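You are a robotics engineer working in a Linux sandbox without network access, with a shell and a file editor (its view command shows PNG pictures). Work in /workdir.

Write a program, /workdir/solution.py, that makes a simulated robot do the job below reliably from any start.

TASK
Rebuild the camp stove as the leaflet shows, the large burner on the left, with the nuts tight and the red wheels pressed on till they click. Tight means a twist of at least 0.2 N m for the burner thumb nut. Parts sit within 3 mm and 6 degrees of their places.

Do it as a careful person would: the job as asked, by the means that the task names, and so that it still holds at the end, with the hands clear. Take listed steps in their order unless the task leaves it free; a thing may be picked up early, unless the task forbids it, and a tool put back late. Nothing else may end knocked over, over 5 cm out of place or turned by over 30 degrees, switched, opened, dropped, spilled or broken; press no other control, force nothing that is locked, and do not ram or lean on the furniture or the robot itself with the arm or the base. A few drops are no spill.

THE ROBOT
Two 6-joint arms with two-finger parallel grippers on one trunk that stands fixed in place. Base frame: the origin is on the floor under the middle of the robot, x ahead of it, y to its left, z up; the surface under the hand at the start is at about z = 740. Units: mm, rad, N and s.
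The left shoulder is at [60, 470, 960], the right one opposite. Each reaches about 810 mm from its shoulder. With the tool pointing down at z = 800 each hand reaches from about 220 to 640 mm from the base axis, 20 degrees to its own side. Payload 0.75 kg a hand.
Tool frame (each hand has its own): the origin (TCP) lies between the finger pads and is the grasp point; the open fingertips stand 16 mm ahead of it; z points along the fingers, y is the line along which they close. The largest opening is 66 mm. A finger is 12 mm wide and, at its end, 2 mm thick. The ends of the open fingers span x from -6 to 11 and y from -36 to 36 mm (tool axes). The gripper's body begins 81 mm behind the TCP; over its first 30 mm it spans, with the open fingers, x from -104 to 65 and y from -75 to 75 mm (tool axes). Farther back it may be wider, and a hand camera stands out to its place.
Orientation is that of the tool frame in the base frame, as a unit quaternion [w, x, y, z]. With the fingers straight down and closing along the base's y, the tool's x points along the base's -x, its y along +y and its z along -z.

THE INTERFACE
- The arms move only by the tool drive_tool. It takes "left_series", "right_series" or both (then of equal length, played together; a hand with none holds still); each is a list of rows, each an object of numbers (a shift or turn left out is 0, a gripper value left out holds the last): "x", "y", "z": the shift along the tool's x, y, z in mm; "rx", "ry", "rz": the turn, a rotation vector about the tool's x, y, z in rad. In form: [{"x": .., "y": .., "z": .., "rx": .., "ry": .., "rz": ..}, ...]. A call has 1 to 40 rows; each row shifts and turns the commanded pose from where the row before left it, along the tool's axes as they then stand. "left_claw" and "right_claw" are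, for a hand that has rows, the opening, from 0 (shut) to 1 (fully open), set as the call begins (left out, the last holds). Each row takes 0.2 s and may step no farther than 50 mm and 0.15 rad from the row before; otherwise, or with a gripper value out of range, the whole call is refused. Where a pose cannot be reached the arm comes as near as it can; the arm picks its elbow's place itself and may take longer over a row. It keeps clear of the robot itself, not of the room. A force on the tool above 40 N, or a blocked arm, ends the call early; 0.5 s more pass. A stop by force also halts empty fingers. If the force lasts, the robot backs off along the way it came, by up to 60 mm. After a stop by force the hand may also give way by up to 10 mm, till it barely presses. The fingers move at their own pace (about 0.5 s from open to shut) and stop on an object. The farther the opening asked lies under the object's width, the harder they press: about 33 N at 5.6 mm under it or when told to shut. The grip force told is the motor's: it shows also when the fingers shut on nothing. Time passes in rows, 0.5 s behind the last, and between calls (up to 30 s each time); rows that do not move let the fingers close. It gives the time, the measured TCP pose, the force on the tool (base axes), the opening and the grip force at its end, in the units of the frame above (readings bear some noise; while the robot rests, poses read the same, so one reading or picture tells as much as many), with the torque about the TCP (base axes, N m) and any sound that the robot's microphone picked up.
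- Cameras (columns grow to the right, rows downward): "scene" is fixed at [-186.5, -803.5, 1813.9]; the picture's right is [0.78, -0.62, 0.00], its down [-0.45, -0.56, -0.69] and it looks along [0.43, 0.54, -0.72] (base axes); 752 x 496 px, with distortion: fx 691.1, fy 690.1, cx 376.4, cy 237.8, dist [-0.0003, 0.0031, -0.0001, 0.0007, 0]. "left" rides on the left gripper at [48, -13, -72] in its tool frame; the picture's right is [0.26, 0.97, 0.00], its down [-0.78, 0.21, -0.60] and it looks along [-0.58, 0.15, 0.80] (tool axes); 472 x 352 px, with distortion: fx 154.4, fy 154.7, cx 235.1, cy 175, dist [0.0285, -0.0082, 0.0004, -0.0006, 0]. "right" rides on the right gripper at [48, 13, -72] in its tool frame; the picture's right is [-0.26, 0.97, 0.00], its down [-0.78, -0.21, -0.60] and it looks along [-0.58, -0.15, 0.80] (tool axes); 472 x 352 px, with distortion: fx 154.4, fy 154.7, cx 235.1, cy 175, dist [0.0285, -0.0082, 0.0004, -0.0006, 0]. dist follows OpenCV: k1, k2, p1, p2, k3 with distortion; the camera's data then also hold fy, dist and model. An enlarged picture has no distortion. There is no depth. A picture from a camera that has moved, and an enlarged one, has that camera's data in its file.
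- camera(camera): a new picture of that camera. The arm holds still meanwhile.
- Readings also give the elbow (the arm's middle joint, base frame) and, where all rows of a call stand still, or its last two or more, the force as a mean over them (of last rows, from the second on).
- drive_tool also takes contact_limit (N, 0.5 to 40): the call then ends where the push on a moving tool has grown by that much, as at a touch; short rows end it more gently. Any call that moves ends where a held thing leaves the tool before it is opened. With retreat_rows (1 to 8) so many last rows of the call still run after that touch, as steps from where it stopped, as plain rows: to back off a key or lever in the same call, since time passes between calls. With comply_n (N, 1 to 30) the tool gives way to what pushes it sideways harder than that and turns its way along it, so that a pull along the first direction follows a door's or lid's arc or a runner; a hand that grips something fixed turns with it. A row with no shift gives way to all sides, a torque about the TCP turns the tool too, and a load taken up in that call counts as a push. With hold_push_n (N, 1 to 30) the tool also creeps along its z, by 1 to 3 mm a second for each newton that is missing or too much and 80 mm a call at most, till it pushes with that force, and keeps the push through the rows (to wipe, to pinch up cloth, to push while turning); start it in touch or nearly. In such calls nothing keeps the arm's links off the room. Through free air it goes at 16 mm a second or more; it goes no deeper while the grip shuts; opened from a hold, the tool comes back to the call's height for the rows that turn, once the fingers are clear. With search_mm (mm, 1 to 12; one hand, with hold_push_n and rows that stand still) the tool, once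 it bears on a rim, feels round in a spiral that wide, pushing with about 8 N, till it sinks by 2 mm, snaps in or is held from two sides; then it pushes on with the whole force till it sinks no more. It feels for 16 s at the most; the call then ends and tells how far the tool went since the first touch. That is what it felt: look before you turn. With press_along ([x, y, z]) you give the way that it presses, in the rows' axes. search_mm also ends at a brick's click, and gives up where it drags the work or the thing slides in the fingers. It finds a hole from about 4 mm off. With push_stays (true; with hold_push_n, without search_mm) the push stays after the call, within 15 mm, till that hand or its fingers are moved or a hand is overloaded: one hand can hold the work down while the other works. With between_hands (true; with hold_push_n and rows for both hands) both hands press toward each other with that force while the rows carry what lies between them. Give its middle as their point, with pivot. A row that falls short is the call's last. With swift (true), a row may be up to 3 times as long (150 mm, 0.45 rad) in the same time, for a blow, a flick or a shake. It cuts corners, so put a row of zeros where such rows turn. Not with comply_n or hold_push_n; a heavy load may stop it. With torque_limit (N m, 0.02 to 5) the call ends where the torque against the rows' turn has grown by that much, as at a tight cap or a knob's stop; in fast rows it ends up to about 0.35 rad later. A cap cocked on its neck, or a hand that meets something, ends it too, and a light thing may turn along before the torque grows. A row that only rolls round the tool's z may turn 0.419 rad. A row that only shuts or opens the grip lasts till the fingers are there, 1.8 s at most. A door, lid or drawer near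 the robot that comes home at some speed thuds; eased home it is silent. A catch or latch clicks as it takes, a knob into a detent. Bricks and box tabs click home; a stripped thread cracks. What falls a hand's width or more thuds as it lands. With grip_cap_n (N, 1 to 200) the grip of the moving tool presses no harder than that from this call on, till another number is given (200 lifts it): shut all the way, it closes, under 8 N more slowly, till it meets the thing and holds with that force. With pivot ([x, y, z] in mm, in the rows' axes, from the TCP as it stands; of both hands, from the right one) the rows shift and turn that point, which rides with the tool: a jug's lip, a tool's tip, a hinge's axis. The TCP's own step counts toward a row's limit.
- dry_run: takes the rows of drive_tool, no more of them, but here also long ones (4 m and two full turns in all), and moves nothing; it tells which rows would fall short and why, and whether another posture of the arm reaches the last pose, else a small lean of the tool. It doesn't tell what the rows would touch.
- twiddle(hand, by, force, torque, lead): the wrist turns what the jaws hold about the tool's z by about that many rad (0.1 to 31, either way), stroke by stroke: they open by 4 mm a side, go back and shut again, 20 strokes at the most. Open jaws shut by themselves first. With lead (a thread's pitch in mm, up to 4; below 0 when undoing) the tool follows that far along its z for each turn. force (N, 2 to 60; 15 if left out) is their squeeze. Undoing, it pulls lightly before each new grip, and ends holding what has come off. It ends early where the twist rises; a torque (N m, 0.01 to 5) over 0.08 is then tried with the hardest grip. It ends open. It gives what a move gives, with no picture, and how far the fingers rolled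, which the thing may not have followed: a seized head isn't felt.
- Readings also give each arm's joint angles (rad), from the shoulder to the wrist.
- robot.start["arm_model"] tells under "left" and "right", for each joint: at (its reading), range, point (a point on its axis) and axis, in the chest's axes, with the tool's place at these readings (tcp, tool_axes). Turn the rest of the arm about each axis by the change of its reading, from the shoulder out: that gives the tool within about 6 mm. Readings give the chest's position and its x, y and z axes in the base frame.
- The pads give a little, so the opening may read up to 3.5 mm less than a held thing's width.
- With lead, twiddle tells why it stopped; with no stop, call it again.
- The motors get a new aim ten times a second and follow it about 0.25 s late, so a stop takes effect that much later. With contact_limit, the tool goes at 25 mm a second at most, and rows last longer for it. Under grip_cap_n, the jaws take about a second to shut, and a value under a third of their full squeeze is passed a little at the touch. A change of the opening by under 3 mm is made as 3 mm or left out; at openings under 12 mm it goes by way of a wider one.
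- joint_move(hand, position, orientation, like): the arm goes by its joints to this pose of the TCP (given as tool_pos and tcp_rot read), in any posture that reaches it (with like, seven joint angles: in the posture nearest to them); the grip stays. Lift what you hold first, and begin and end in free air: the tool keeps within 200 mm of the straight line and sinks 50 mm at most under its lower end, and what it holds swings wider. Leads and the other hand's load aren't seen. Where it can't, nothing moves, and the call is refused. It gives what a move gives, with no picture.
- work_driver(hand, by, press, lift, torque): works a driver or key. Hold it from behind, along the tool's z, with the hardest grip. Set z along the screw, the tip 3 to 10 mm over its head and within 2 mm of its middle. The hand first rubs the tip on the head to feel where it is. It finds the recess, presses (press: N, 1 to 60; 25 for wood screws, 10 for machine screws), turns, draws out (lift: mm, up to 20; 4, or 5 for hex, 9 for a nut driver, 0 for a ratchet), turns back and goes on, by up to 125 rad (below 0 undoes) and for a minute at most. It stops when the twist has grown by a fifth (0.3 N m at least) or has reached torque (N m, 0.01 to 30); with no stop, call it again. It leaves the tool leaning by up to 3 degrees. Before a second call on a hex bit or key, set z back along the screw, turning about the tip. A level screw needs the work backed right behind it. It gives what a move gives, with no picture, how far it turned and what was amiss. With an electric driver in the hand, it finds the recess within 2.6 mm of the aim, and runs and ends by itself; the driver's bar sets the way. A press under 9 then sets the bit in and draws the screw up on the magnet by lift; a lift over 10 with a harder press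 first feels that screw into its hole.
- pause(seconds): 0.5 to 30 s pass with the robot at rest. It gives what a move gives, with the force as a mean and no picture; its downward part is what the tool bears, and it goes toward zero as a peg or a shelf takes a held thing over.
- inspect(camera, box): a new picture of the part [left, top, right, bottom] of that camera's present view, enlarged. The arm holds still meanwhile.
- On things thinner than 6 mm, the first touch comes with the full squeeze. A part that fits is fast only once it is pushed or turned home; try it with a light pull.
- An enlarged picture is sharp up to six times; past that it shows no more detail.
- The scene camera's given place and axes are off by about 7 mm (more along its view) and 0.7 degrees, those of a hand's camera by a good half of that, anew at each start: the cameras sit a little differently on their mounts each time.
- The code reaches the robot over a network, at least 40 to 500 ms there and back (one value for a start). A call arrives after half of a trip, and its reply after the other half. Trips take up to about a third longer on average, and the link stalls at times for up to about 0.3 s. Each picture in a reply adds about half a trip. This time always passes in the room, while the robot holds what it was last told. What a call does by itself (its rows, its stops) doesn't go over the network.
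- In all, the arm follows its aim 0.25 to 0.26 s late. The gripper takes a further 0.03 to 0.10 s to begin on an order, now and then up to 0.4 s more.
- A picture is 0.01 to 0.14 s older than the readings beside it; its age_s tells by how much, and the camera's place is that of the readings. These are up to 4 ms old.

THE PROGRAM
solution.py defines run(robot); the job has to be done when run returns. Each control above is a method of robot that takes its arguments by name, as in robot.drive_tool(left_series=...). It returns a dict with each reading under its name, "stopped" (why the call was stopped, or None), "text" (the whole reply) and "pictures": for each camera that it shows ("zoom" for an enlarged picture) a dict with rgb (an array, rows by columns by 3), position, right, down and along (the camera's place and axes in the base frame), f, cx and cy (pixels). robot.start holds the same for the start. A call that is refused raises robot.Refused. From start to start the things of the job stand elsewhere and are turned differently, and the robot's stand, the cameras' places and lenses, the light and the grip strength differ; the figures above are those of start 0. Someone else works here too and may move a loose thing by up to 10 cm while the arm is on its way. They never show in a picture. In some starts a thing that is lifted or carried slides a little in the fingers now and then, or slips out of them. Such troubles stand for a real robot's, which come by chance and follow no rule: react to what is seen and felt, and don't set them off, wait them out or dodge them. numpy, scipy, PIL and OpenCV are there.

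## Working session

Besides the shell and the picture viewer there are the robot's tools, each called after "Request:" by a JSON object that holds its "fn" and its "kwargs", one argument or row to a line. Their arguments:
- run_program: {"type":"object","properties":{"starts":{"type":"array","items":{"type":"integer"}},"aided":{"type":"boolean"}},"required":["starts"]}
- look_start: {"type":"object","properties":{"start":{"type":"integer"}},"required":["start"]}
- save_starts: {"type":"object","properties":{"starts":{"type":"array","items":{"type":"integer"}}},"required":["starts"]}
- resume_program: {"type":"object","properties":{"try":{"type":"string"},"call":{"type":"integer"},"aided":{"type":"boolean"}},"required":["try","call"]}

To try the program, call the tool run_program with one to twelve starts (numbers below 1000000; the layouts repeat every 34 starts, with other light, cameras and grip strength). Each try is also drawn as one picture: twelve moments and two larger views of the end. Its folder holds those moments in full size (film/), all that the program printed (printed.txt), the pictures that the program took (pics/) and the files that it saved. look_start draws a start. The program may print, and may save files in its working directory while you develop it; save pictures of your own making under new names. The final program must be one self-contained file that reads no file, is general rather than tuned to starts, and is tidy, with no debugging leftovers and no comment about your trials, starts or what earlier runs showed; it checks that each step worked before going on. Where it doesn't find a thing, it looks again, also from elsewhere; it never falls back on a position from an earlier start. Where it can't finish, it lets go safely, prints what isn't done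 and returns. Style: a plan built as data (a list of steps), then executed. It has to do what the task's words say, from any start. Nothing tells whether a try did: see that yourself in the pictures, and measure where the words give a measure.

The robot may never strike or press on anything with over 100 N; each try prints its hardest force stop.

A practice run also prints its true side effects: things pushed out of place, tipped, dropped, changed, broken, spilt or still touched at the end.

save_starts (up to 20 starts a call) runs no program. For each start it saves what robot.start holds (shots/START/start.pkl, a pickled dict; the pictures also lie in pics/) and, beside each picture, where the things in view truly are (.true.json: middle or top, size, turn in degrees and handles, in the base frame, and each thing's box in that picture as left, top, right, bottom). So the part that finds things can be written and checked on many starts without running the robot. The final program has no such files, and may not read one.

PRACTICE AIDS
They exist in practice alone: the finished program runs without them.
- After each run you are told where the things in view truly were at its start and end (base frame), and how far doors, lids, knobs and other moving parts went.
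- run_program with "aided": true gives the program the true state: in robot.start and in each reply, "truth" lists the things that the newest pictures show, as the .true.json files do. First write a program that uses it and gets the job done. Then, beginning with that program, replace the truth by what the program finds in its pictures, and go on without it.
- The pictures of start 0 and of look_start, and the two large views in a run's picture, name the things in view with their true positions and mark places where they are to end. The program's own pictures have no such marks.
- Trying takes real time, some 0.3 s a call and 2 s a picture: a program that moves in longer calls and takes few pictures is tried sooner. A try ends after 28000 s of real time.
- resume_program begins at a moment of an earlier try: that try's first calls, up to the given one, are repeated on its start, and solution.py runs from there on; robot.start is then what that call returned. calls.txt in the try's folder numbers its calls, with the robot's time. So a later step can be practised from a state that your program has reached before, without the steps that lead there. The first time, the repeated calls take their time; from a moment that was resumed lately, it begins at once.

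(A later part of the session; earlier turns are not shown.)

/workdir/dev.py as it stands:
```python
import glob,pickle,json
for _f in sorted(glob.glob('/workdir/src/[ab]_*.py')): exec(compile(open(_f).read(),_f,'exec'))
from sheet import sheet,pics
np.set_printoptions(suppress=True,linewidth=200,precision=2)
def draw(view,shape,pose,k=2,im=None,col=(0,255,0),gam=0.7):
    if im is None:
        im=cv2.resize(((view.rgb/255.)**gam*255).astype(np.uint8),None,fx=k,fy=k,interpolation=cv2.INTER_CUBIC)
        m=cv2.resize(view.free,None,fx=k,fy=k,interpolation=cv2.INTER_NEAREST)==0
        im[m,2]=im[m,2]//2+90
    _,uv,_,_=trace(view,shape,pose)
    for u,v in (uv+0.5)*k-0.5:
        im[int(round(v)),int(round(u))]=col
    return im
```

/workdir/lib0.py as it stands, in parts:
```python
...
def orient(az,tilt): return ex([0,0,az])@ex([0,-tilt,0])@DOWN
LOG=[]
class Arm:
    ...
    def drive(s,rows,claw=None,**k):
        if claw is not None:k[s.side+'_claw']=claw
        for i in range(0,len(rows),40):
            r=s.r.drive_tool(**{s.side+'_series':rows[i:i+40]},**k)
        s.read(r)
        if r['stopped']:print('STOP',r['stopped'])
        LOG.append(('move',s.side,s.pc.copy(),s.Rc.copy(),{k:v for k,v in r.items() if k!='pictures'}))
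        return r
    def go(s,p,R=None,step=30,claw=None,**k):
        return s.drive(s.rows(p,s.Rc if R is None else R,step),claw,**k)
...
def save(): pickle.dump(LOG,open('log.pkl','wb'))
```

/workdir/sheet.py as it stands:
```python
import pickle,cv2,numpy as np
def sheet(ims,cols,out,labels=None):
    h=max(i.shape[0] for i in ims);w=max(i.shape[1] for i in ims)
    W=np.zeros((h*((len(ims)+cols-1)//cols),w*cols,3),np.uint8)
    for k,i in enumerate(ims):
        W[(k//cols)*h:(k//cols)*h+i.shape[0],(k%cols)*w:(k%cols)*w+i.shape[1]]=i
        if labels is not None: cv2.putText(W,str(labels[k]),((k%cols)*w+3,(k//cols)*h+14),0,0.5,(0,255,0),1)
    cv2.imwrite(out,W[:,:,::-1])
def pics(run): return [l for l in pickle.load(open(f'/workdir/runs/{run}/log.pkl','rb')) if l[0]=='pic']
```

View /tmp/a.png

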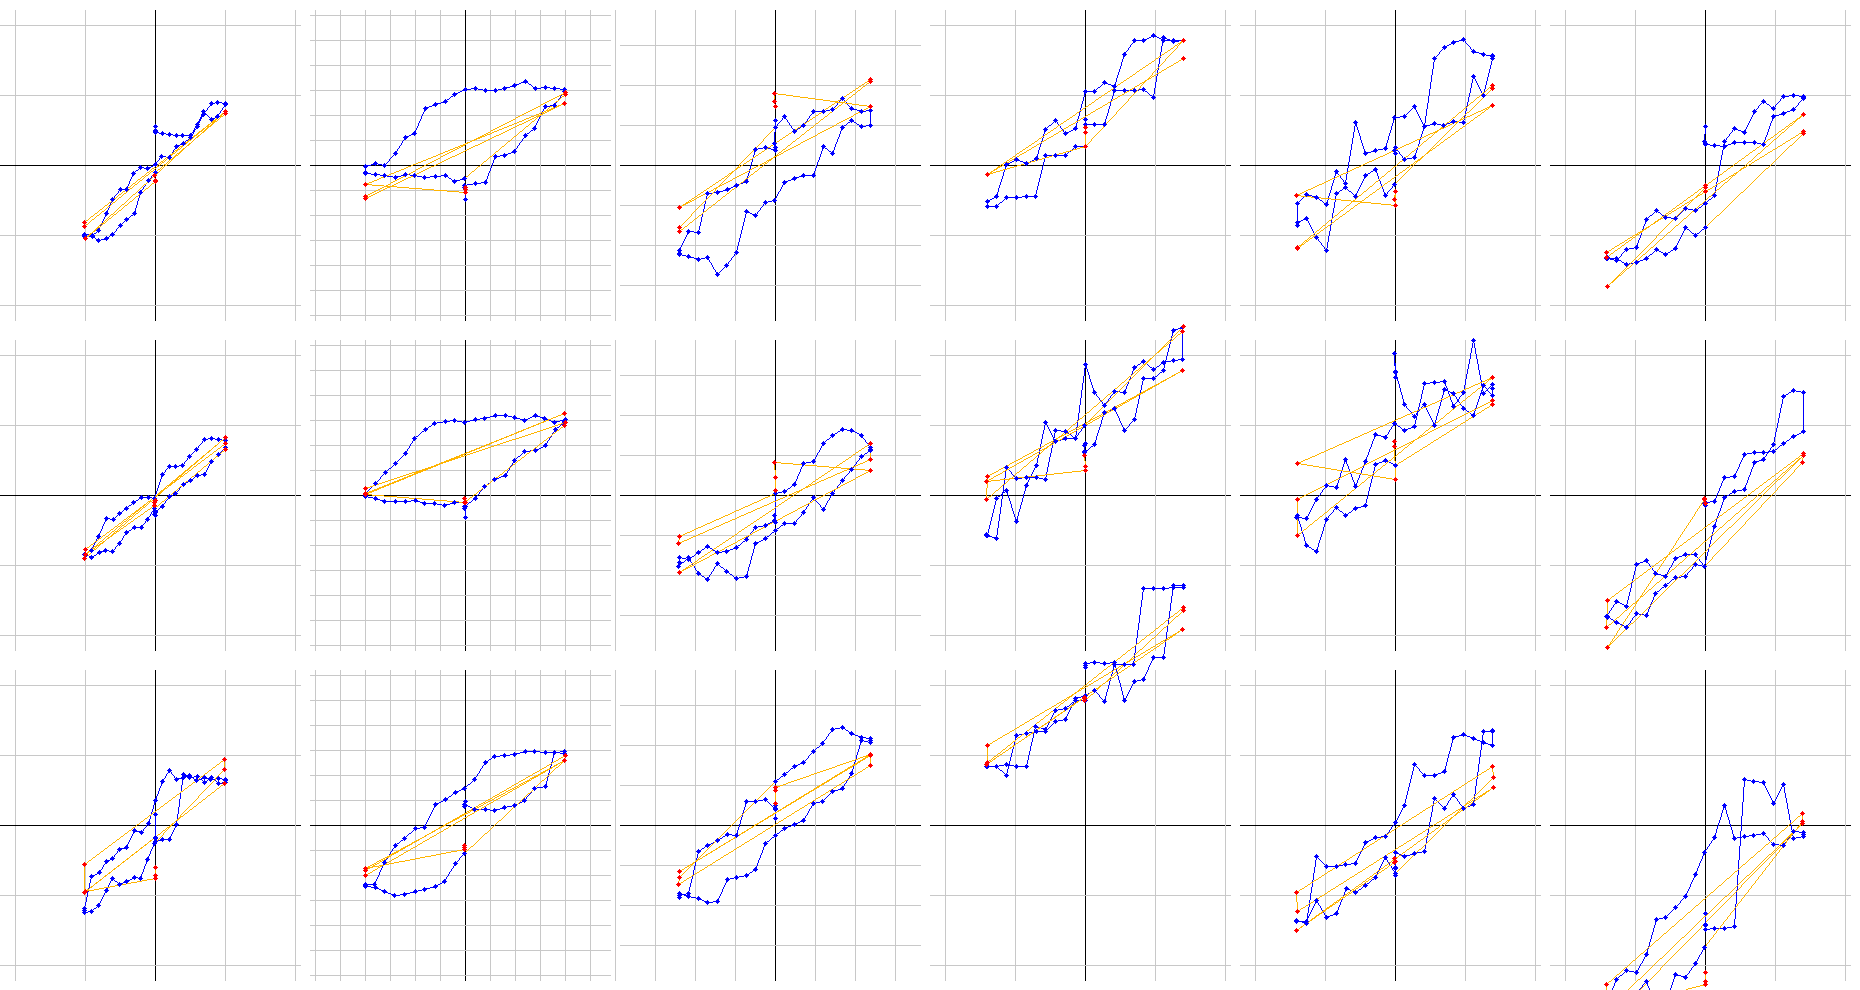

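```bash
cd /workdir; cat > exp.py <<'E'
def run(robot):
    A={s:Arm(robot,s) for s in ('left','right')}
    T=robot.start['truth']
    b=np.array([t for t in T if t['name']=='stove body'][0]['centre'])
    LOG.append(('start',{k:v for k,v in robot.start.items() if k!='pictures'}))
    for s,sg in (('left',1),('right',-1)): A[s].go([300,sg*480,1020],orient(0,0),step=45)
    for s,sg in (('left',1),('right',-1)):
        a=A[s];S=np.array([60,sg*470,960.])
        for cam,t in [([330,440,1160],0),([430,440,1130],.32),([430,140,1120],.32),([330,140,1160],0)]:
            R=orient(-sg*0.26,t);a.go(np.array(cam)*[1,sg,1]-R@[48,0,-72],R,step=45,claw=0)
            a.pic(tag='survey');a.pic([45,2,245,151],'survey');a.pic([227,2,427,151],'survey')
        az=np.arctan2(b[1]-S[1],b[0]-S[0]);u=np.array([np.cos(az),np.sin(az),0]);r=min(np.linalg.norm((b-S)[:2])-60,540)
        for daz,t,z,w in [(0,0.0,950,0.0),(0.9,.15,930,.35),(-0.9,.15,930,.7),(0,.5,930,1)]:
            p=S+u*r;p[2]=z
            a.go(p,orient(az+daz,t),step=45,claw=w);a.drive([{}]*2)
            a.pic(tag='cal');a.pic([118,2,354,178],'cal');a.pic([140,100,330,242],'finger')
        if robot.start['pictures']['scene']['position'][1]>0:
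          seen=set()
          for t in T:
            c=np.array(t['centre']);n=t['name']
            if n=='stove body' or n in seen or c[1]*sg<0 or ('small' if sg>0 else 'large') in n:continue
            seen.add(n);az=np.arctan2(c[1]-S[1],c[0]-S[0]);d=np.linalg.norm((c-S)[:2])
            big=t['size'][0]
            for tl in (0.0,0.55):
                if d-30>585+200*np.sin(tl):continue
                R=orient(az,tl);p=c+[0,0,60+(50 if 'support' in n else 0)]
                if tl: p=p-np.array([np.cos(az),np.sin(az),0])*(10+(40 if 'support' in n else 0))
                a.go([*a.pc[:2],930],step=45);a.go([*p[:2],930],R,step=45);a.go(p)
                pic=a.pic(tag='raw');dd=c-pic['position'];z=dd@pic['along'];u_=pic['cx']+pic['f']*(dd@pic['right'])/z;v=pic['cy']+pic['f']*(dd@pic['down'])/z
                h=(big*.7+18)*pic['f']/z*1.33;v=np.clip(v,h*.75,351-h*.75)
                a.pic([max(0,u_-h),max(0,v-h*.75),min(471,u_+h),min(351,v+h*.75)],('part',n,t))
          a.go([*a.pc[:2],930],step=45)
        a.go([300,sg*480,1020],orient(0,0),step=45)
    save()
E
cat lib0.py exp.py > solution.py
```

```text
(no output)
```

Request:
{"fn": "run_program", "kwargs": {
  "starts": [4,6,8,10,12,14,19,25,30,32],
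  "aided": true
}}

```text
start 4: the program ran to its end; ended at 223 s after 208 calls; force stops 0; side effects: none; picture: runs/009_start4/film.png
truly, at the start (base frame, mm): stove body middle [465.0, -125.0, 792.0], turned -90.0 degrees; large burner dish middle [547.0, 125.0, 754.0], turned 118.0 degrees; large ribbed ring middle [430.0, 98.0, 752.0], turned -87.0 degrees; large plain ring middle [400.0, 323.0, 749.0], turned 94.0 degrees; large ribbed ring middle [412.0, 184.0, 752.0], turned -87.0 degrees; large burner plate middle [278.0, 115.0, 750.0], turned 90.0 degrees; pan support middle [523.0, 269.0, 781.0], turned -90.0 degrees; small burner dish middle [594.0, -352.0, 754.0], turned -121.0 degrees; small ribbed ring middle [404.0, -355.0, 752.0], turned 72.0 degrees; small plain ring middle [301.0, -85.0, 744.0], turned 88.0 degrees; small ribbed ring middle [423.0, -462.0, 752.0], turned 5.0 degrees; small burner plate middle [330.0, -436.0, 752.0], turned -112.0 degrees; pan support middle [557.0, -482.0, 781.0], turned 85.0 degrees; burner thumb nut middle [389.0, 259.0, 754.0], turned 88.0 degrees; gas control wheel middle [355.0, 105.0, 756.0], turned -53.0 degrees; burner thumb nut middle [487.0, -593.0, 746.0], turned 5.0 degrees
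truly, at the end (base frame, mm): stove body middle [465.0, -125.0, 792.0], turned -90.0 degrees; large burner dish middle [547.0, 125.0, 754.0], turned 118.0 degrees; large ribbed ring middle [430.0, 98.0, 752.0], turned -87.0 degrees; large plain ring middle [400.0, 323.0, 749.0], turned 94.0 degrees; large ribbed ring middle [412.0, 184.0, 752.0], turned -87.0 degrees; large burner plate middle [278.0, 115.0, 750.0], turned 90.0 degrees; pan support middle [523.0, 269.0, 781.0], turned -90.0 degrees; small burner dish middle [594.0, -352.0, 754.0], turned -121.0 degrees; small ribbed ring middle [404.0, -355.0, 752.0], turned 72.0 degrees; small plain ring middle [301.0, -85.0, 744.0], turned 88.0 degrees; small ribbed ring middle [423.0, -462.0, 752.0], turned 5.0 degrees; small burner plate middle [330.0, -436.0, 752.0], turned -112.0 degrees; pan support middle [557.0, -482.0, 781.0], turned 85.0 degrees; burner thumb nut middle [389.0, 259.0, 754.0], turned 88.0 degrees; gas control wheel middle [355.0, 105.0, 756.0], turned -53.0 degrees; burner thumb nut middle [487.0, -593.0, 746.0], turned 5.0 degrees

start 6: the program ran to its end; ended at 57 s after 76 calls; force stops 0; side effects: none; picture: runs/009_start6/film.png
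truly, at the start (base frame, mm): stove body middle [534.0, 26.0, 792.0], turned 0.0 degrees; large burner dish middle [665.0, 199.0, 753.0], turned 1.0 degrees; large ribbed ring middle [494.0, 205.0, 752.0], turned -91.0 degrees; large plain ring middle [394.0, 425.0, 750.0], turned 157.0 degrees; large ribbed ring middle [482.0, 292.0, 752.0], turned -91.0 degrees; large burner plate middle [397.0, 314.0, 752.0], turned -157.0 degrees; pan support middle [673.0, 329.0, 780.0], turned 99.0 degrees; small burner dish middle [590.0, -261.0, 754.0], turned -87.0 degrees; small ribbed ring middle [470.0, -240.0, 752.0], turned -28.0 degrees; small plain ring middle [335.0, -125.0, 744.0], turned -105.0 degrees; small ribbed ring middle [480.0, -340.0, 752.0], turned -87.0 degrees; small burner plate middle [489.0, -473.0, 749.0], turned 131.0 degrees; pan support middle [679.0, -403.0, 779.0], turned -149.0 degrees; burner thumb nut middle [501.0, 350.0, 754.0], turned 157.0 degrees; gas control wheel middle [320.0, 430.0, 748.0], turned -54.0 degrees; burner thumb nut middle [425.0, -331.0, 754.0], turned 123.0 degrees
truly, at the end (base frame, mm): stove body middle [534.0, 26.0, 792.0], turned 0.0 degrees; large burner dish middle [665.0, 199.0, 753.0], turned 1.0 degrees; large ribbed ring middle [494.0, 205.0, 752.0], turned -91.0 degrees; large plain ring middle [394.0, 425.0, 750.0], turned 157.0 degrees; large ribbed ring middle [482.0, 292.0, 752.0], turned -91.0 degrees; large burner plate middle [397.0, 314.0, 752.0], turned -157.0 degrees; pan support middle [673.0, 329.0, 780.0], turned 99.0 degrees; small burner dish middle [590.0, -261.0, 754.0], turned -87.0 degrees; small ribbed ring middle [470.0, -240.0, 752.0], turned -28.0 degrees; small plain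 ring middle [335.0, -125.0, 744.0], turned -105.0 degrees; small ribbed ring middle [480.0, -340.0, 752.0], turned -87.0 degrees; small burner plate middle [489.0, -473.0, 749.0], turned 131.0 degrees; pan support middle [679.0, -403.0, 779.0], turned -149.0 degrees; burner thumb nut middle [501.0, 350.0, 754.0], turned 157.0 degrees; gas control wheel middle [320.0, 430.0, 748.0], turned -54.0 degrees; burner thumb nut middle [425.0, -331.0, 754.0], turned 123.0 degrees

start 8: the program ran to its end; ended at 174 s after 208 calls; force stops 2, the hardest at 72 N; side effects: none; picture: runs/009_start8/film.png
truly, at the start (base frame, mm): stove body middle [515.0, 25.0, 792.0], turned -90.0 degrees; large burner dish middle [636.0, 274.0, 754.0], turned -163.0 degrees; large ribbed ring middle [488.0, 250.0, 752.0], turned -90.0 degrees; large plain ring middle [332.0, 361.0, 749.0], turned 94.0 degrees; large ribbed ring middle [475.0, 337.0, 752.0], turned -90.0 degrees; large burner plate middle [358.0, 209.0, 752.0], turned 75.0 degrees; pan support middle [560.0, 452.0, 781.0], turned 81.0 degrees; small burner dish middle [581.0, -231.0, 754.0], turned 0.0 degrees; small ribbed ring middle [500.0, -223.0, 752.0], turned 104.0 degrees; small plain ring middle [362.0, -447.0, 744.0], turned -16.0 degrees; small ribbed ring middle [506.0, -285.0, 752.0], turned -3.0 degrees; small burner plate middle [364.0, -267.0, 752.0], turned -106.0 degrees; pan support middle [659.0, -368.0, 779.0], turned -149.0 degrees; burner thumb nut middle [459.0, 494.0, 746.0], turned -11.0 degrees; gas control wheel middle [408.0, 489.0, 748.0], turned 103.0 degrees; gas control wheel middle [314.0, -383.0, 748.0], turned -9.0 degrees
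truly, at the end (base frame, mm): stove body middle [515.0, 25.0, 792.0], turned -90.0 degrees; large burner dish middle [636.0, 274.0, 754.0], turned -163.0 degrees; large ribbed ring middle [488.0, 250.0, 752.0], turned -90.0 degrees; large plain ring middle [332.0, 361.0, 749.0], turned 94.0 degrees; large ribbed ring middle [475.0, 337.0, 752.0], turned -90.0 degrees; large burner plate middle [358.0, 209.0, 752.0], turned 75.0 degrees; pan support middle [560.0, 452.0, 781.0], turned 81.0 degrees; small burner dish middle [581.0, -231.0, 754.0], turned 0.0 degrees; small ribbed ring middle [500.0, -223.0, 752.0], turned 104.0 degrees; small plain ring middle [362.0, -447.0, 744.0], turned -16.0 degrees; small ribbed ring middle [506.0, -285.0, 752.0], turned -3.0 degrees; small burner plate middle [364.0, -265.0, 752.0], turned -106.0 degrees; pan support middle [659.0, -368.0, 779.0], turned -149.0 degrees; burner thumb nut middle [459.0, 494.0, 746.0], turned -11.0 degrees; gas control wheel middle [408.0, 489.0, 748.0], turned 103.0 degrees; burner thumb nut middle [441.0, -357.0, 754.0], turned -16.0 degrees
STOP stopped in row 4 (right hand): the force on the tool passed its limit at 46 N (the readings are from after the stop); the commanded pose is now the measured one
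STOP stopped in row 5 (right hand): the force on the tool passed its limit at 72 N (the readings are from after the stop); the commanded pose is now the measured one

start 10: the program ran to its end; ended at 75 s after 76 calls; force stops 0; side effects: none; picture: runs/009_start10/film.png
truly, at the start (base frame, mm): stove body middle [548.0, 14.0, 792.0], turned 171.0 degrees; large burner dish middle [588.0, 213.0, 754.0], turned -90.0 degrees; large ribbed ring middle [426.0, 194.0, 752.0], turned -171.0 degrees; large plain ring middle [385.0, 287.0, 752.0], turned -90.0 degrees; large ribbed ring middle [475.0, 287.0, 752.0], turned -90.0 degrees; large burner plate middle [343.0, 192.0, 752.0], turned -164.0 degrees; pan support middle [560.0, 418.0, 780.0], turned -7.0 degrees; small burner dish middle [606.0, -190.0, 752.0], turned 139.0 degrees; small ribbed ring middle [499.0, -203.0, 752.0], turned 7.0 degrees; small plain ring middle [308.0, -455.0, 744.0], turned -145.0 degrees; small ribbed ring middle [505.0, -308.0, 752.0], turned -120.0 degrees; small burner plate middle [384.0, -211.0, 752.0], turned 125.0 degrees; pan support middle [690.0, -320.0, 779.0], turned 114.0 degrees; burner thumb nut middle [465.0, 403.0, 754.0], turned 96.0 degrees; gas control wheel middle [354.0, 381.0, 756.0], turned 56.0 degrees; burner thumb nut middle [519.0, -480.0, 746.0], turned -178.0 degrees
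truly, at the end (base frame, mm): stove body middle [548.0, 14.0, 792.0], turned 171.0 degrees; large burner dish middle [588.0, 213.0, 754.0], turned -90.0 degrees; large ribbed ring middle [426.0, 194.0, 752.0], turned -171.0 degrees; large burner plate middle [343.0, 192.0, 752.0], turned -164.0 degrees; pan support middle [560.0, 418.0, 780.0], turned -7.0 degrees; small burner dish middle [606.0, -190.0, 752.0], turned 139.0 degrees; small plain ring middle [308.0, -455.0, 744.0], turned -145.0 degrees; small ribbed ring middle [505.0, -308.0, 752.0], turned -120.0 degrees; small burner plate middle [384.0, -211.0, 752.0], turned 125.0 degrees; pan support middle [690.0, -320.0, 779.0], turned 114.0 degrees; burner thumb nut middle [519.0, -480.0, 746.0], turned -178.0 degrees; gas control wheel middle [407.0, -408.0, 756.0], turned -89.0 degrees; small burner board middle [518.0, -325.0, 744.0], turned -89.0 degrees; large burner board middle [500.0, 285.0, 744.0], turned -90.0 degrees

start 12: the program ran to its end; ended at 67 s after 76 calls; force stops 0; side effects: none; picture: runs/009_start12/film.png
truly, at the start (base frame, mm): stove body middle [437.0, -78.0, 792.0], turned -90.0 degrees; large burner dish middle [583.0, 158.0, 754.0], turned 105.0 degrees; large ribbed ring middle [438.0, 150.0, 752.0], turned -90.0 degrees; large plain ring middle [324.0, 269.0, 752.0], turned -99.0 degrees; large ribbed ring middle [425.0, 237.0, 752.0], turned -90.0 degrees; large burner plate middle [644.0, -77.0, 744.0], turned 88.0 degrees; pan support middle [588.0, 310.0, 781.0], turned 64.0 degrees; small burner dish middle [616.0, -170.0, 746.0], turned 175.0 degrees; small ribbed ring middle [438.0, -300.0, 752.0], turned -90.0 degrees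; small plain ring middle [291.0, -423.0, 751.0], turned -70.0 degrees; small ribbed ring middle [423.0, -405.0, 752.0], turned -123.0 degrees; small burner plate middle [531.0, -292.0, 752.0], turned -32.0 degrees; pan support middle [573.0, -426.0, 781.0], turned 127.0 degrees; burner thumb nut middle [396.0, 385.0, 746.0], turned 116.0 degrees; gas control wheel middle [314.0, 370.0, 753.0], turned 95.0 degrees; burner thumb nut middle [471.0, -539.0, 746.0], turned 114.0 degrees
truly, at the end (base frame, mm): stove body middle [437.0, -78.0, 792.0], turned -90.0 degrees; large burner dish middle [583.0, 158.0, 754.0], turned 105.0 degrees; large ribbed ring middle [438.0, 150.0, 752.0], turned -90.0 degrees; large ribbed ring middle [425.0, 237.0, 752.0], turned -90.0 degrees; large burner plate middle [644.0, -77.0, 744.0], turned 88.0 degrees; pan support middle [588.0, 310.0, 781.0], turned 64.0 degrees; small burner dish middle [616.0, -170.0, 746.0], turned 175.0 degrees; small ribbed ring middle [438.0, -300.0, 752.0], turned -90.0 degrees; small plain ring middle [291.0, -423.0, 751.0], turned -70.0 degrees; small ribbed ring middle [423.0, -405.0, 752.0], turned -123.0 degrees; small burner plate middle [531.0, -292.0, 752.0], turned -32.0 degrees; pan support middle [573.0, -426.0, 781.0], turned 127.0 degrees; burner thumb nut middle [396.0, 385.0, 746.0], turned 116.0 degrees; burner thumb nut middle [471.0, -539.0, 746.0], turned 114.0 degrees; gas control wheel middle [309.0, -491.0, 756.0], turned -35.0 degrees; small burner board middle [450.0, -385.0, 744.0], turned -90.0 degrees

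start 14: the program ran to its end; ended at 53 s after 76 calls; force stops 0; side effects: none; picture: runs/009_start14/film.png
truly, at the start (base frame, mm): stove body middle [560.0, -9.0, 792.0], turned 175.0 degrees; large burner dish middle [746.0, 217.0, 754.0], turned -47.0 degrees; large ribbed ring middle [585.0, 198.0, 752.0], turned 109.0 degrees; large plain ring middle [471.0, 291.0, 752.0], turned -88.0 degrees; large ribbed ring middle [561.0, 295.0, 752.0], turned -88.0 degrees; large burner plate middle [354.0, 430.0, 744.0], turned -153.0 degrees; pan support middle [677.0, 422.0, 781.0], turned 163.0 degrees; small burner dish middle [475.0, -339.0, 754.0], turned -55.0 degrees; small ribbed ring middle [548.0, -201.0, 752.0], turned -57.0 degrees; small plain ring middle [457.0, -172.0, 744.0], turned 75.0 degrees; small ribbed ring middle [589.0, -350.0, 752.0], turned -15.0 degrees; small burner plate middle [418.0, -441.0, 752.0], turned 70.0 degrees; pan support middle [726.0, -399.0, 779.0], turned -30.0 degrees; burner thumb nut middle [503.0, 420.0, 752.0], turned -173.0 degrees; gas control wheel middle [381.0, 345.0, 748.0], turned 108.0 degrees; burner thumb nut middle [523.0, -501.0, 746.0], turned -120.0 degrees
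truly, at the end (base frame, mm): stove body middle [560.0, -9.0, 792.0], turned 175.0 degrees; large burner dish middle [746.0, 217.0, 754.0], turned -47.0 degrees; large ribbed ring middle [585.0, 198.0, 752.0], turned 109.0 degrees; large plain ring middle [471.0, 291.0, 752.0], turned -88.0 degrees; large ribbed ring middle [561.0, 295.0, 752.0], turned -88.0 degrees; large burner plate middle [354.0, 430.0, 744.0], turned -153.0 degrees; pan support middle [677.0, 422.0, 781.0], turned 163.0 degrees; small burner dish middle [475.0, -339.0, 754.0], turned -55.0 degrees; small ribbed ring middle [548.0, -201.0, 752.0], turned -57.0 degrees; small plain ring middle [457.0, -172.0, 744.0], turned 75.0 degrees; small ribbed ring middle [589.0, -350.0, 752.0], turned -15.0 degrees; small burner plate middle [418.0, -441.0, 752.0], turned 70.0 degrees; pan support middle [726.0, -399.0, 779.0], turned -30.0 degrees; burner thumb nut middle [503.0, 420.0, 752.0], turned -173.0 degrees; gas control wheel middle [381.0, 345.0, 748.0], turned 108.0 degrees; burner thumb nut middle [523.0, -501.0, 746.0], turned -120.0 degrees

start 19: the program ran to its end; ended at 252 s after 198 calls; force stops 0; side effects: none; picture: runs/009_start19/film.png
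truly, at the start (base frame, mm): stove body middle [515.0, -75.0, 792.0], turned -90.0 degrees; large burner dish middle [676.0, 158.0, 751.0], turned 173.0 degrees; large ribbed ring middle [531.0, 144.0, 752.0], turned -78.0 degrees; large plain ring middle [337.0, 242.0, 750.0], turned 68.0 degrees; large ribbed ring middle [469.0, 267.0, 752.0], turned -61.0 degrees; large burner plate middle [353.0, 131.0, 752.0], turned 118.0 degrees; pan support middle [675.0, 324.0, 778.0], turned 149.0 degrees; small burner dish middle [605.0, -311.0, 754.0], turned -92.0 degrees; small ribbed ring middle [500.0, -311.0, 752.0], turned 22.0 degrees; small plain ring middle [405.0, -491.0, 752.0], turned 16.0 degrees; small ribbed ring middle [490.0, -381.0, 752.0], turned -92.0 degrees; small burner plate middle [351.0, -146.0, 744.0], turned 134.0 degrees; pan support middle [632.0, -482.0, 780.0], turned -54.0 degrees; burner thumb nut middle [491.0, 340.0, 754.0], turned 178.0 degrees; gas control wheel middle [334.0, 359.0, 753.0], turned -139.0 degrees; burner thumb nut middle [425.0, -416.0, 754.0], turned -85.0 degrees
truly, at the end (base frame, mm): stove body middle [515.0, -75.0, 792.0], turned -90.0 degrees; large burner dish middle [676.0, 158.0, 751.0], turned 173.0 degrees; large ribbed ring middle [531.0, 144.0, 752.0], turned -78.0 degrees; large plain ring middle [337.0, 242.0, 750.0], turned 68.0 degrees; large ribbed ring middle [469.0, 267.0, 752.0], turned -61.0 degrees; large burner plate middle [353.0, 131.0, 752.0], turned 118.0 degrees; pan support middle [675.0, 324.0, 778.0], turned 149.0 degrees; small burner dish middle [605.0, -311.0, 754.0], turned -92.0 degrees; small ribbed ring middle [500.0, -311.0, 752.0], turned 22.0 degrees; small plain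 ring middle [405.0, -491.0, 752.0], turned 16.0 degrees; small ribbed ring middle [490.0, -381.0, 752.0], turned -92.0 degrees; small burner plate middle [351.0, -146.0, 744.0], turned 134.0 degrees; pan support middle [632.0, -482.0, 780.0], turned -54.0 degrees; burner thumb nut middle [491.0, 340.0, 754.0], turned 178.0 degrees; gas control wheel middle [334.0, 359.0, 753.0], turned -139.0 degrees; burner thumb nut middle [425.0, -416.0, 754.0], turned -85.0 degrees

start 25: the program ran to its end; ended at 53 s after 76 calls; force stops 0; side effects: none; picture: runs/009_start25/film.png
truly, at the start (base frame, mm): stove body middle [575.0, 102.0, 792.0], turned 179.0 degrees; large burner dish middle [710.0, 289.0, 754.0], turned 172.0 degrees; large ribbed ring middle [612.0, 291.0, 752.0], turned -91.0 degrees; large plain ring middle [397.0, 412.0, 749.0], turned 5.0 degrees; large ribbed ring middle [504.0, 393.0, 752.0], turned 23.0 degrees; large burner plate middle [398.0, 306.0, 751.0], turned -19.0 degrees; pan support middle [741.0, 488.0, 778.0], turned -62.0 degrees; small burner dish middle [696.0, -174.0, 754.0], turned 91.0 degrees; small ribbed ring middle [548.0, -161.0, 752.0], turned 131.0 degrees; small plain ring middle [464.0, -197.0, 752.0], turned 158.0 degrees; small ribbed ring middle [562.0, -256.0, 752.0], turned 149.0 degrees; small burner plate middle [387.0, -108.0, 749.0], turned 117.0 degrees; pan support middle [686.0, -306.0, 781.0], turned -13.0 degrees; burner thumb nut middle [579.0, 560.0, 746.0], turned 0.0 degrees; gas control wheel middle [406.0, 513.0, 748.0], turned 11.0 degrees; burner thumb nut middle [513.0, -397.0, 746.0], turned -32.0 degrees
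truly, at the end (base frame, mm): stove body middle [575.0, 102.0, 792.0], turned 179.0 degrees; large burner dish middle [710.0, 289.0, 754.0], turned 172.0 degrees; large ribbed ring middle [612.0, 291.0, 752.0], turned -91.0 degrees; large plain ring middle [397.0, 412.0, 749.0], turned 5.0 degrees; large ribbed ring middle [504.0, 393.0, 752.0], turned 23.0 degrees; large burner plate middle [398.0, 306.0, 751.0], turned -19.0 degrees; pan support middle [741.0, 488.0, 778.0], turned -62.0 degrees; small burner dish middle [696.0, -174.0, 754.0], turned 91.0 degrees; small ribbed ring middle [548.0, -161.0, 752.0], turned 131.0 degrees; small plain ring middle [464.0, -197.0, 752.0], turned 158.0 degrees; small ribbed ring middle [562.0, -256.0, 752.0], turned 149.0 degrees; small burner plate middle [387.0, -108.0, 749.0], turned 117.0 degrees; pan support middle [686.0, -306.0, 781.0], turned -13.0 degrees; burner thumb nut middle [579.0, 560.0, 746.0], turned 0.0 degrees; gas control wheel middle [406.0, 513.0, 748.0], turned 11.0 degrees; burner thumb nut middle [513.0, -397.0, 746.0], turned -32.0 degrees

start 30: the program ran to its end; ended at 57 s after 76 calls; force stops 0; side effects: none; picture: runs/009_start30/film.png
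truly, at the start (base frame, mm): stove body middle [507.0, -167.0, 792.0], turned -5.0 degrees; large burner dish middle [669.0, 85.0, 752.0], turned -164.0 degrees; large ribbed ring middle [498.0, 116.0, 752.0], turned -84.0 degrees; large plain ring middle [509.0, 9.0, 744.0], turned -78.0 degrees; large ribbed ring middle [476.0, 201.0, 752.0], turned -84.0 degrees; large burner plate middle [329.0, 311.0, 751.0], turned 93.0 degrees; pan support middle [634.0, 269.0, 781.0], turned -91.0 degrees; small burner dish middle [588.0, -363.0, 754.0], turned -90.0 degrees; small ribbed ring middle [426.0, -375.0, 752.0], turned 89.0 degrees; small plain ring middle [331.0, -579.0, 744.0], turned 142.0 degrees; small ribbed ring middle [475.0, -437.0, 752.0], turned -90.0 degrees; small burner plate middle [337.0, -331.0, 750.0], turned 101.0 degrees; pan support middle [614.0, -509.0, 781.0], turned 50.0 degrees; burner thumb nut middle [467.0, 329.0, 752.0], turned -178.0 degrees; gas control wheel middle [398.0, 186.0, 756.0], turned 146.0 degrees; burner thumb nut middle [423.0, -435.0, 754.0], turned -153.0 degrees
truly, at the end (base frame, mm): stove body middle [507.0, -167.0, 792.0], turned -5.0 degrees; large burner dish middle [669.0, 85.0, 752.0], turned -164.0 degrees; large ribbed ring middle [498.0, 116.0, 752.0], turned -84.0 degrees; large plain ring middle [509.0, 9.0, 744.0], turned -78.0 degrees; large ribbed ring middle [476.0, 201.0, 752.0], turned -84.0 degrees; large burner plate middle [329.0, 311.0, 751.0], turned 93.0 degrees; pan support middle [634.0, 269.0, 781.0], turned -91.0 degrees; small burner dish middle [588.0, -363.0, 754.0], turned -90.0 degrees; small ribbed ring middle [426.0, -375.0, 752.0], turned 89.0 degrees; small plain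 ring middle [331.0, -579.0, 744.0], turned 142.0 degrees; small ribbed ring middle [475.0, -437.0, 752.0], turned -90.0 degrees; small burner plate middle [337.0, -331.0, 750.0], turned 101.0 degrees; pan support middle [614.0, -509.0, 781.0], turned 50.0 degrees; burner thumb nut middle [467.0, 329.0, 752.0], turned -178.0 degrees; gas control wheel middle [398.0, 186.0, 756.0], turned 146.0 degrees; burner thumb nut middle [423.0, -435.0, 754.0], turned -153.0 degrees

start 32: the program ran to its end; ended at 56 s after 76 calls; force stops 0; side effects: none; picture: runs/009_start32/film.png
truly, at the start (base frame, mm): stove body middle [465.0, -25.0, 792.0], turned -90.0 degrees; large burner dish middle [538.0, 213.0, 754.0], turned -90.0 degrees; large ribbed ring middle [394.0, 201.0, 752.0], turned 102.0 degrees; large plain ring middle [452.0, 372.0, 752.0], turned 100.0 degrees; large ribbed ring middle [425.0, 287.0, 752.0], turned -90.0 degrees; large burner plate middle [299.0, 172.0, 752.0], turned -105.0 degrees; pan support middle [588.0, 352.0, 781.0], turned -129.0 degrees; small burner dish middle [655.0, -119.0, 746.0], turned 151.0 degrees; small ribbed ring middle [478.0, -256.0, 752.0], turned -175.0 degrees; small plain ring middle [316.0, -146.0, 744.0], turned -85.0 degrees; small ribbed ring middle [393.0, -284.0, 752.0], turned -108.0 degrees; small burner plate middle [303.0, 72.0, 744.0], turned -3.0 degrees; pan support middle [506.0, -434.0, 781.0], turned -5.0 degrees; burner thumb nut middle [468.0, 451.0, 746.0], turned -127.0 degrees; gas control wheel middle [290.0, 379.0, 755.0], turned -103.0 degrees; burner thumb nut middle [386.0, -463.0, 751.0], turned -2.0 degrees
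truly, at the end (base frame, mm): stove body middle [465.0, -25.0, 792.0], turned -90.0 degrees; large burner dish middle [538.0, 213.0, 754.0], turned -90.0 degrees; large ribbed ring middle [394.0, 201.0, 752.0], turned 102.0 degrees; large plain ring middle [452.0, 372.0, 752.0], turned 100.0 degrees; large ribbed ring middle [425.0, 287.0, 752.0], turned -90.0 degrees; large burner plate middle [299.0, 172.0, 752.0], turned -105.0 degrees; pan support middle [588.0, 352.0, 781.0], turned -129.0 degrees; small burner dish middle [655.0, -119.0, 746.0], turned 151.0 degrees; small ribbed ring middle [478.0, -256.0, 752.0], turned -175.0 degrees; small plain ring middle [316.0, -146.0, 744.0], turned -85.0 degrees; small ribbed ring middle [393.0, -284.0, 752.0], turned -108.0 degrees; small burner plate middle [303.0, 72.0, 744.0], turned -3.0 degrees; pan support middle [506.0, -434.0, 781.0], turned -5.0 degrees; burner thumb nut middle [468.0, 451.0, 746.0], turned -127.0 degrees; gas control wheel middle [290.0, 379.0, 755.0], turned -103.0 degrees; burner thumb nut middle [386.0, -463.0, 751.0], turned -2.0 degrees
```

```bash
cd /workdir; du -sh runs; df -h . | tail -1; python3 - <<'E'
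from dev import *
ims=[];lab=[]
for s in (4,6,14,32):
    P=[l for l in pics(f'009_start{s}') if l[2]=='survey']
    for i in ((1,4,7,10) if s in (4,14) else (14,17,20,23)): ims.append(P[i][3]['rgb']);lab.append((s,i))
sheet(ims,4,'/tmp/a.png',lab)
E
```

```text
738M	runs
/dev/vda        252G  2.2G   79G   3% /
```

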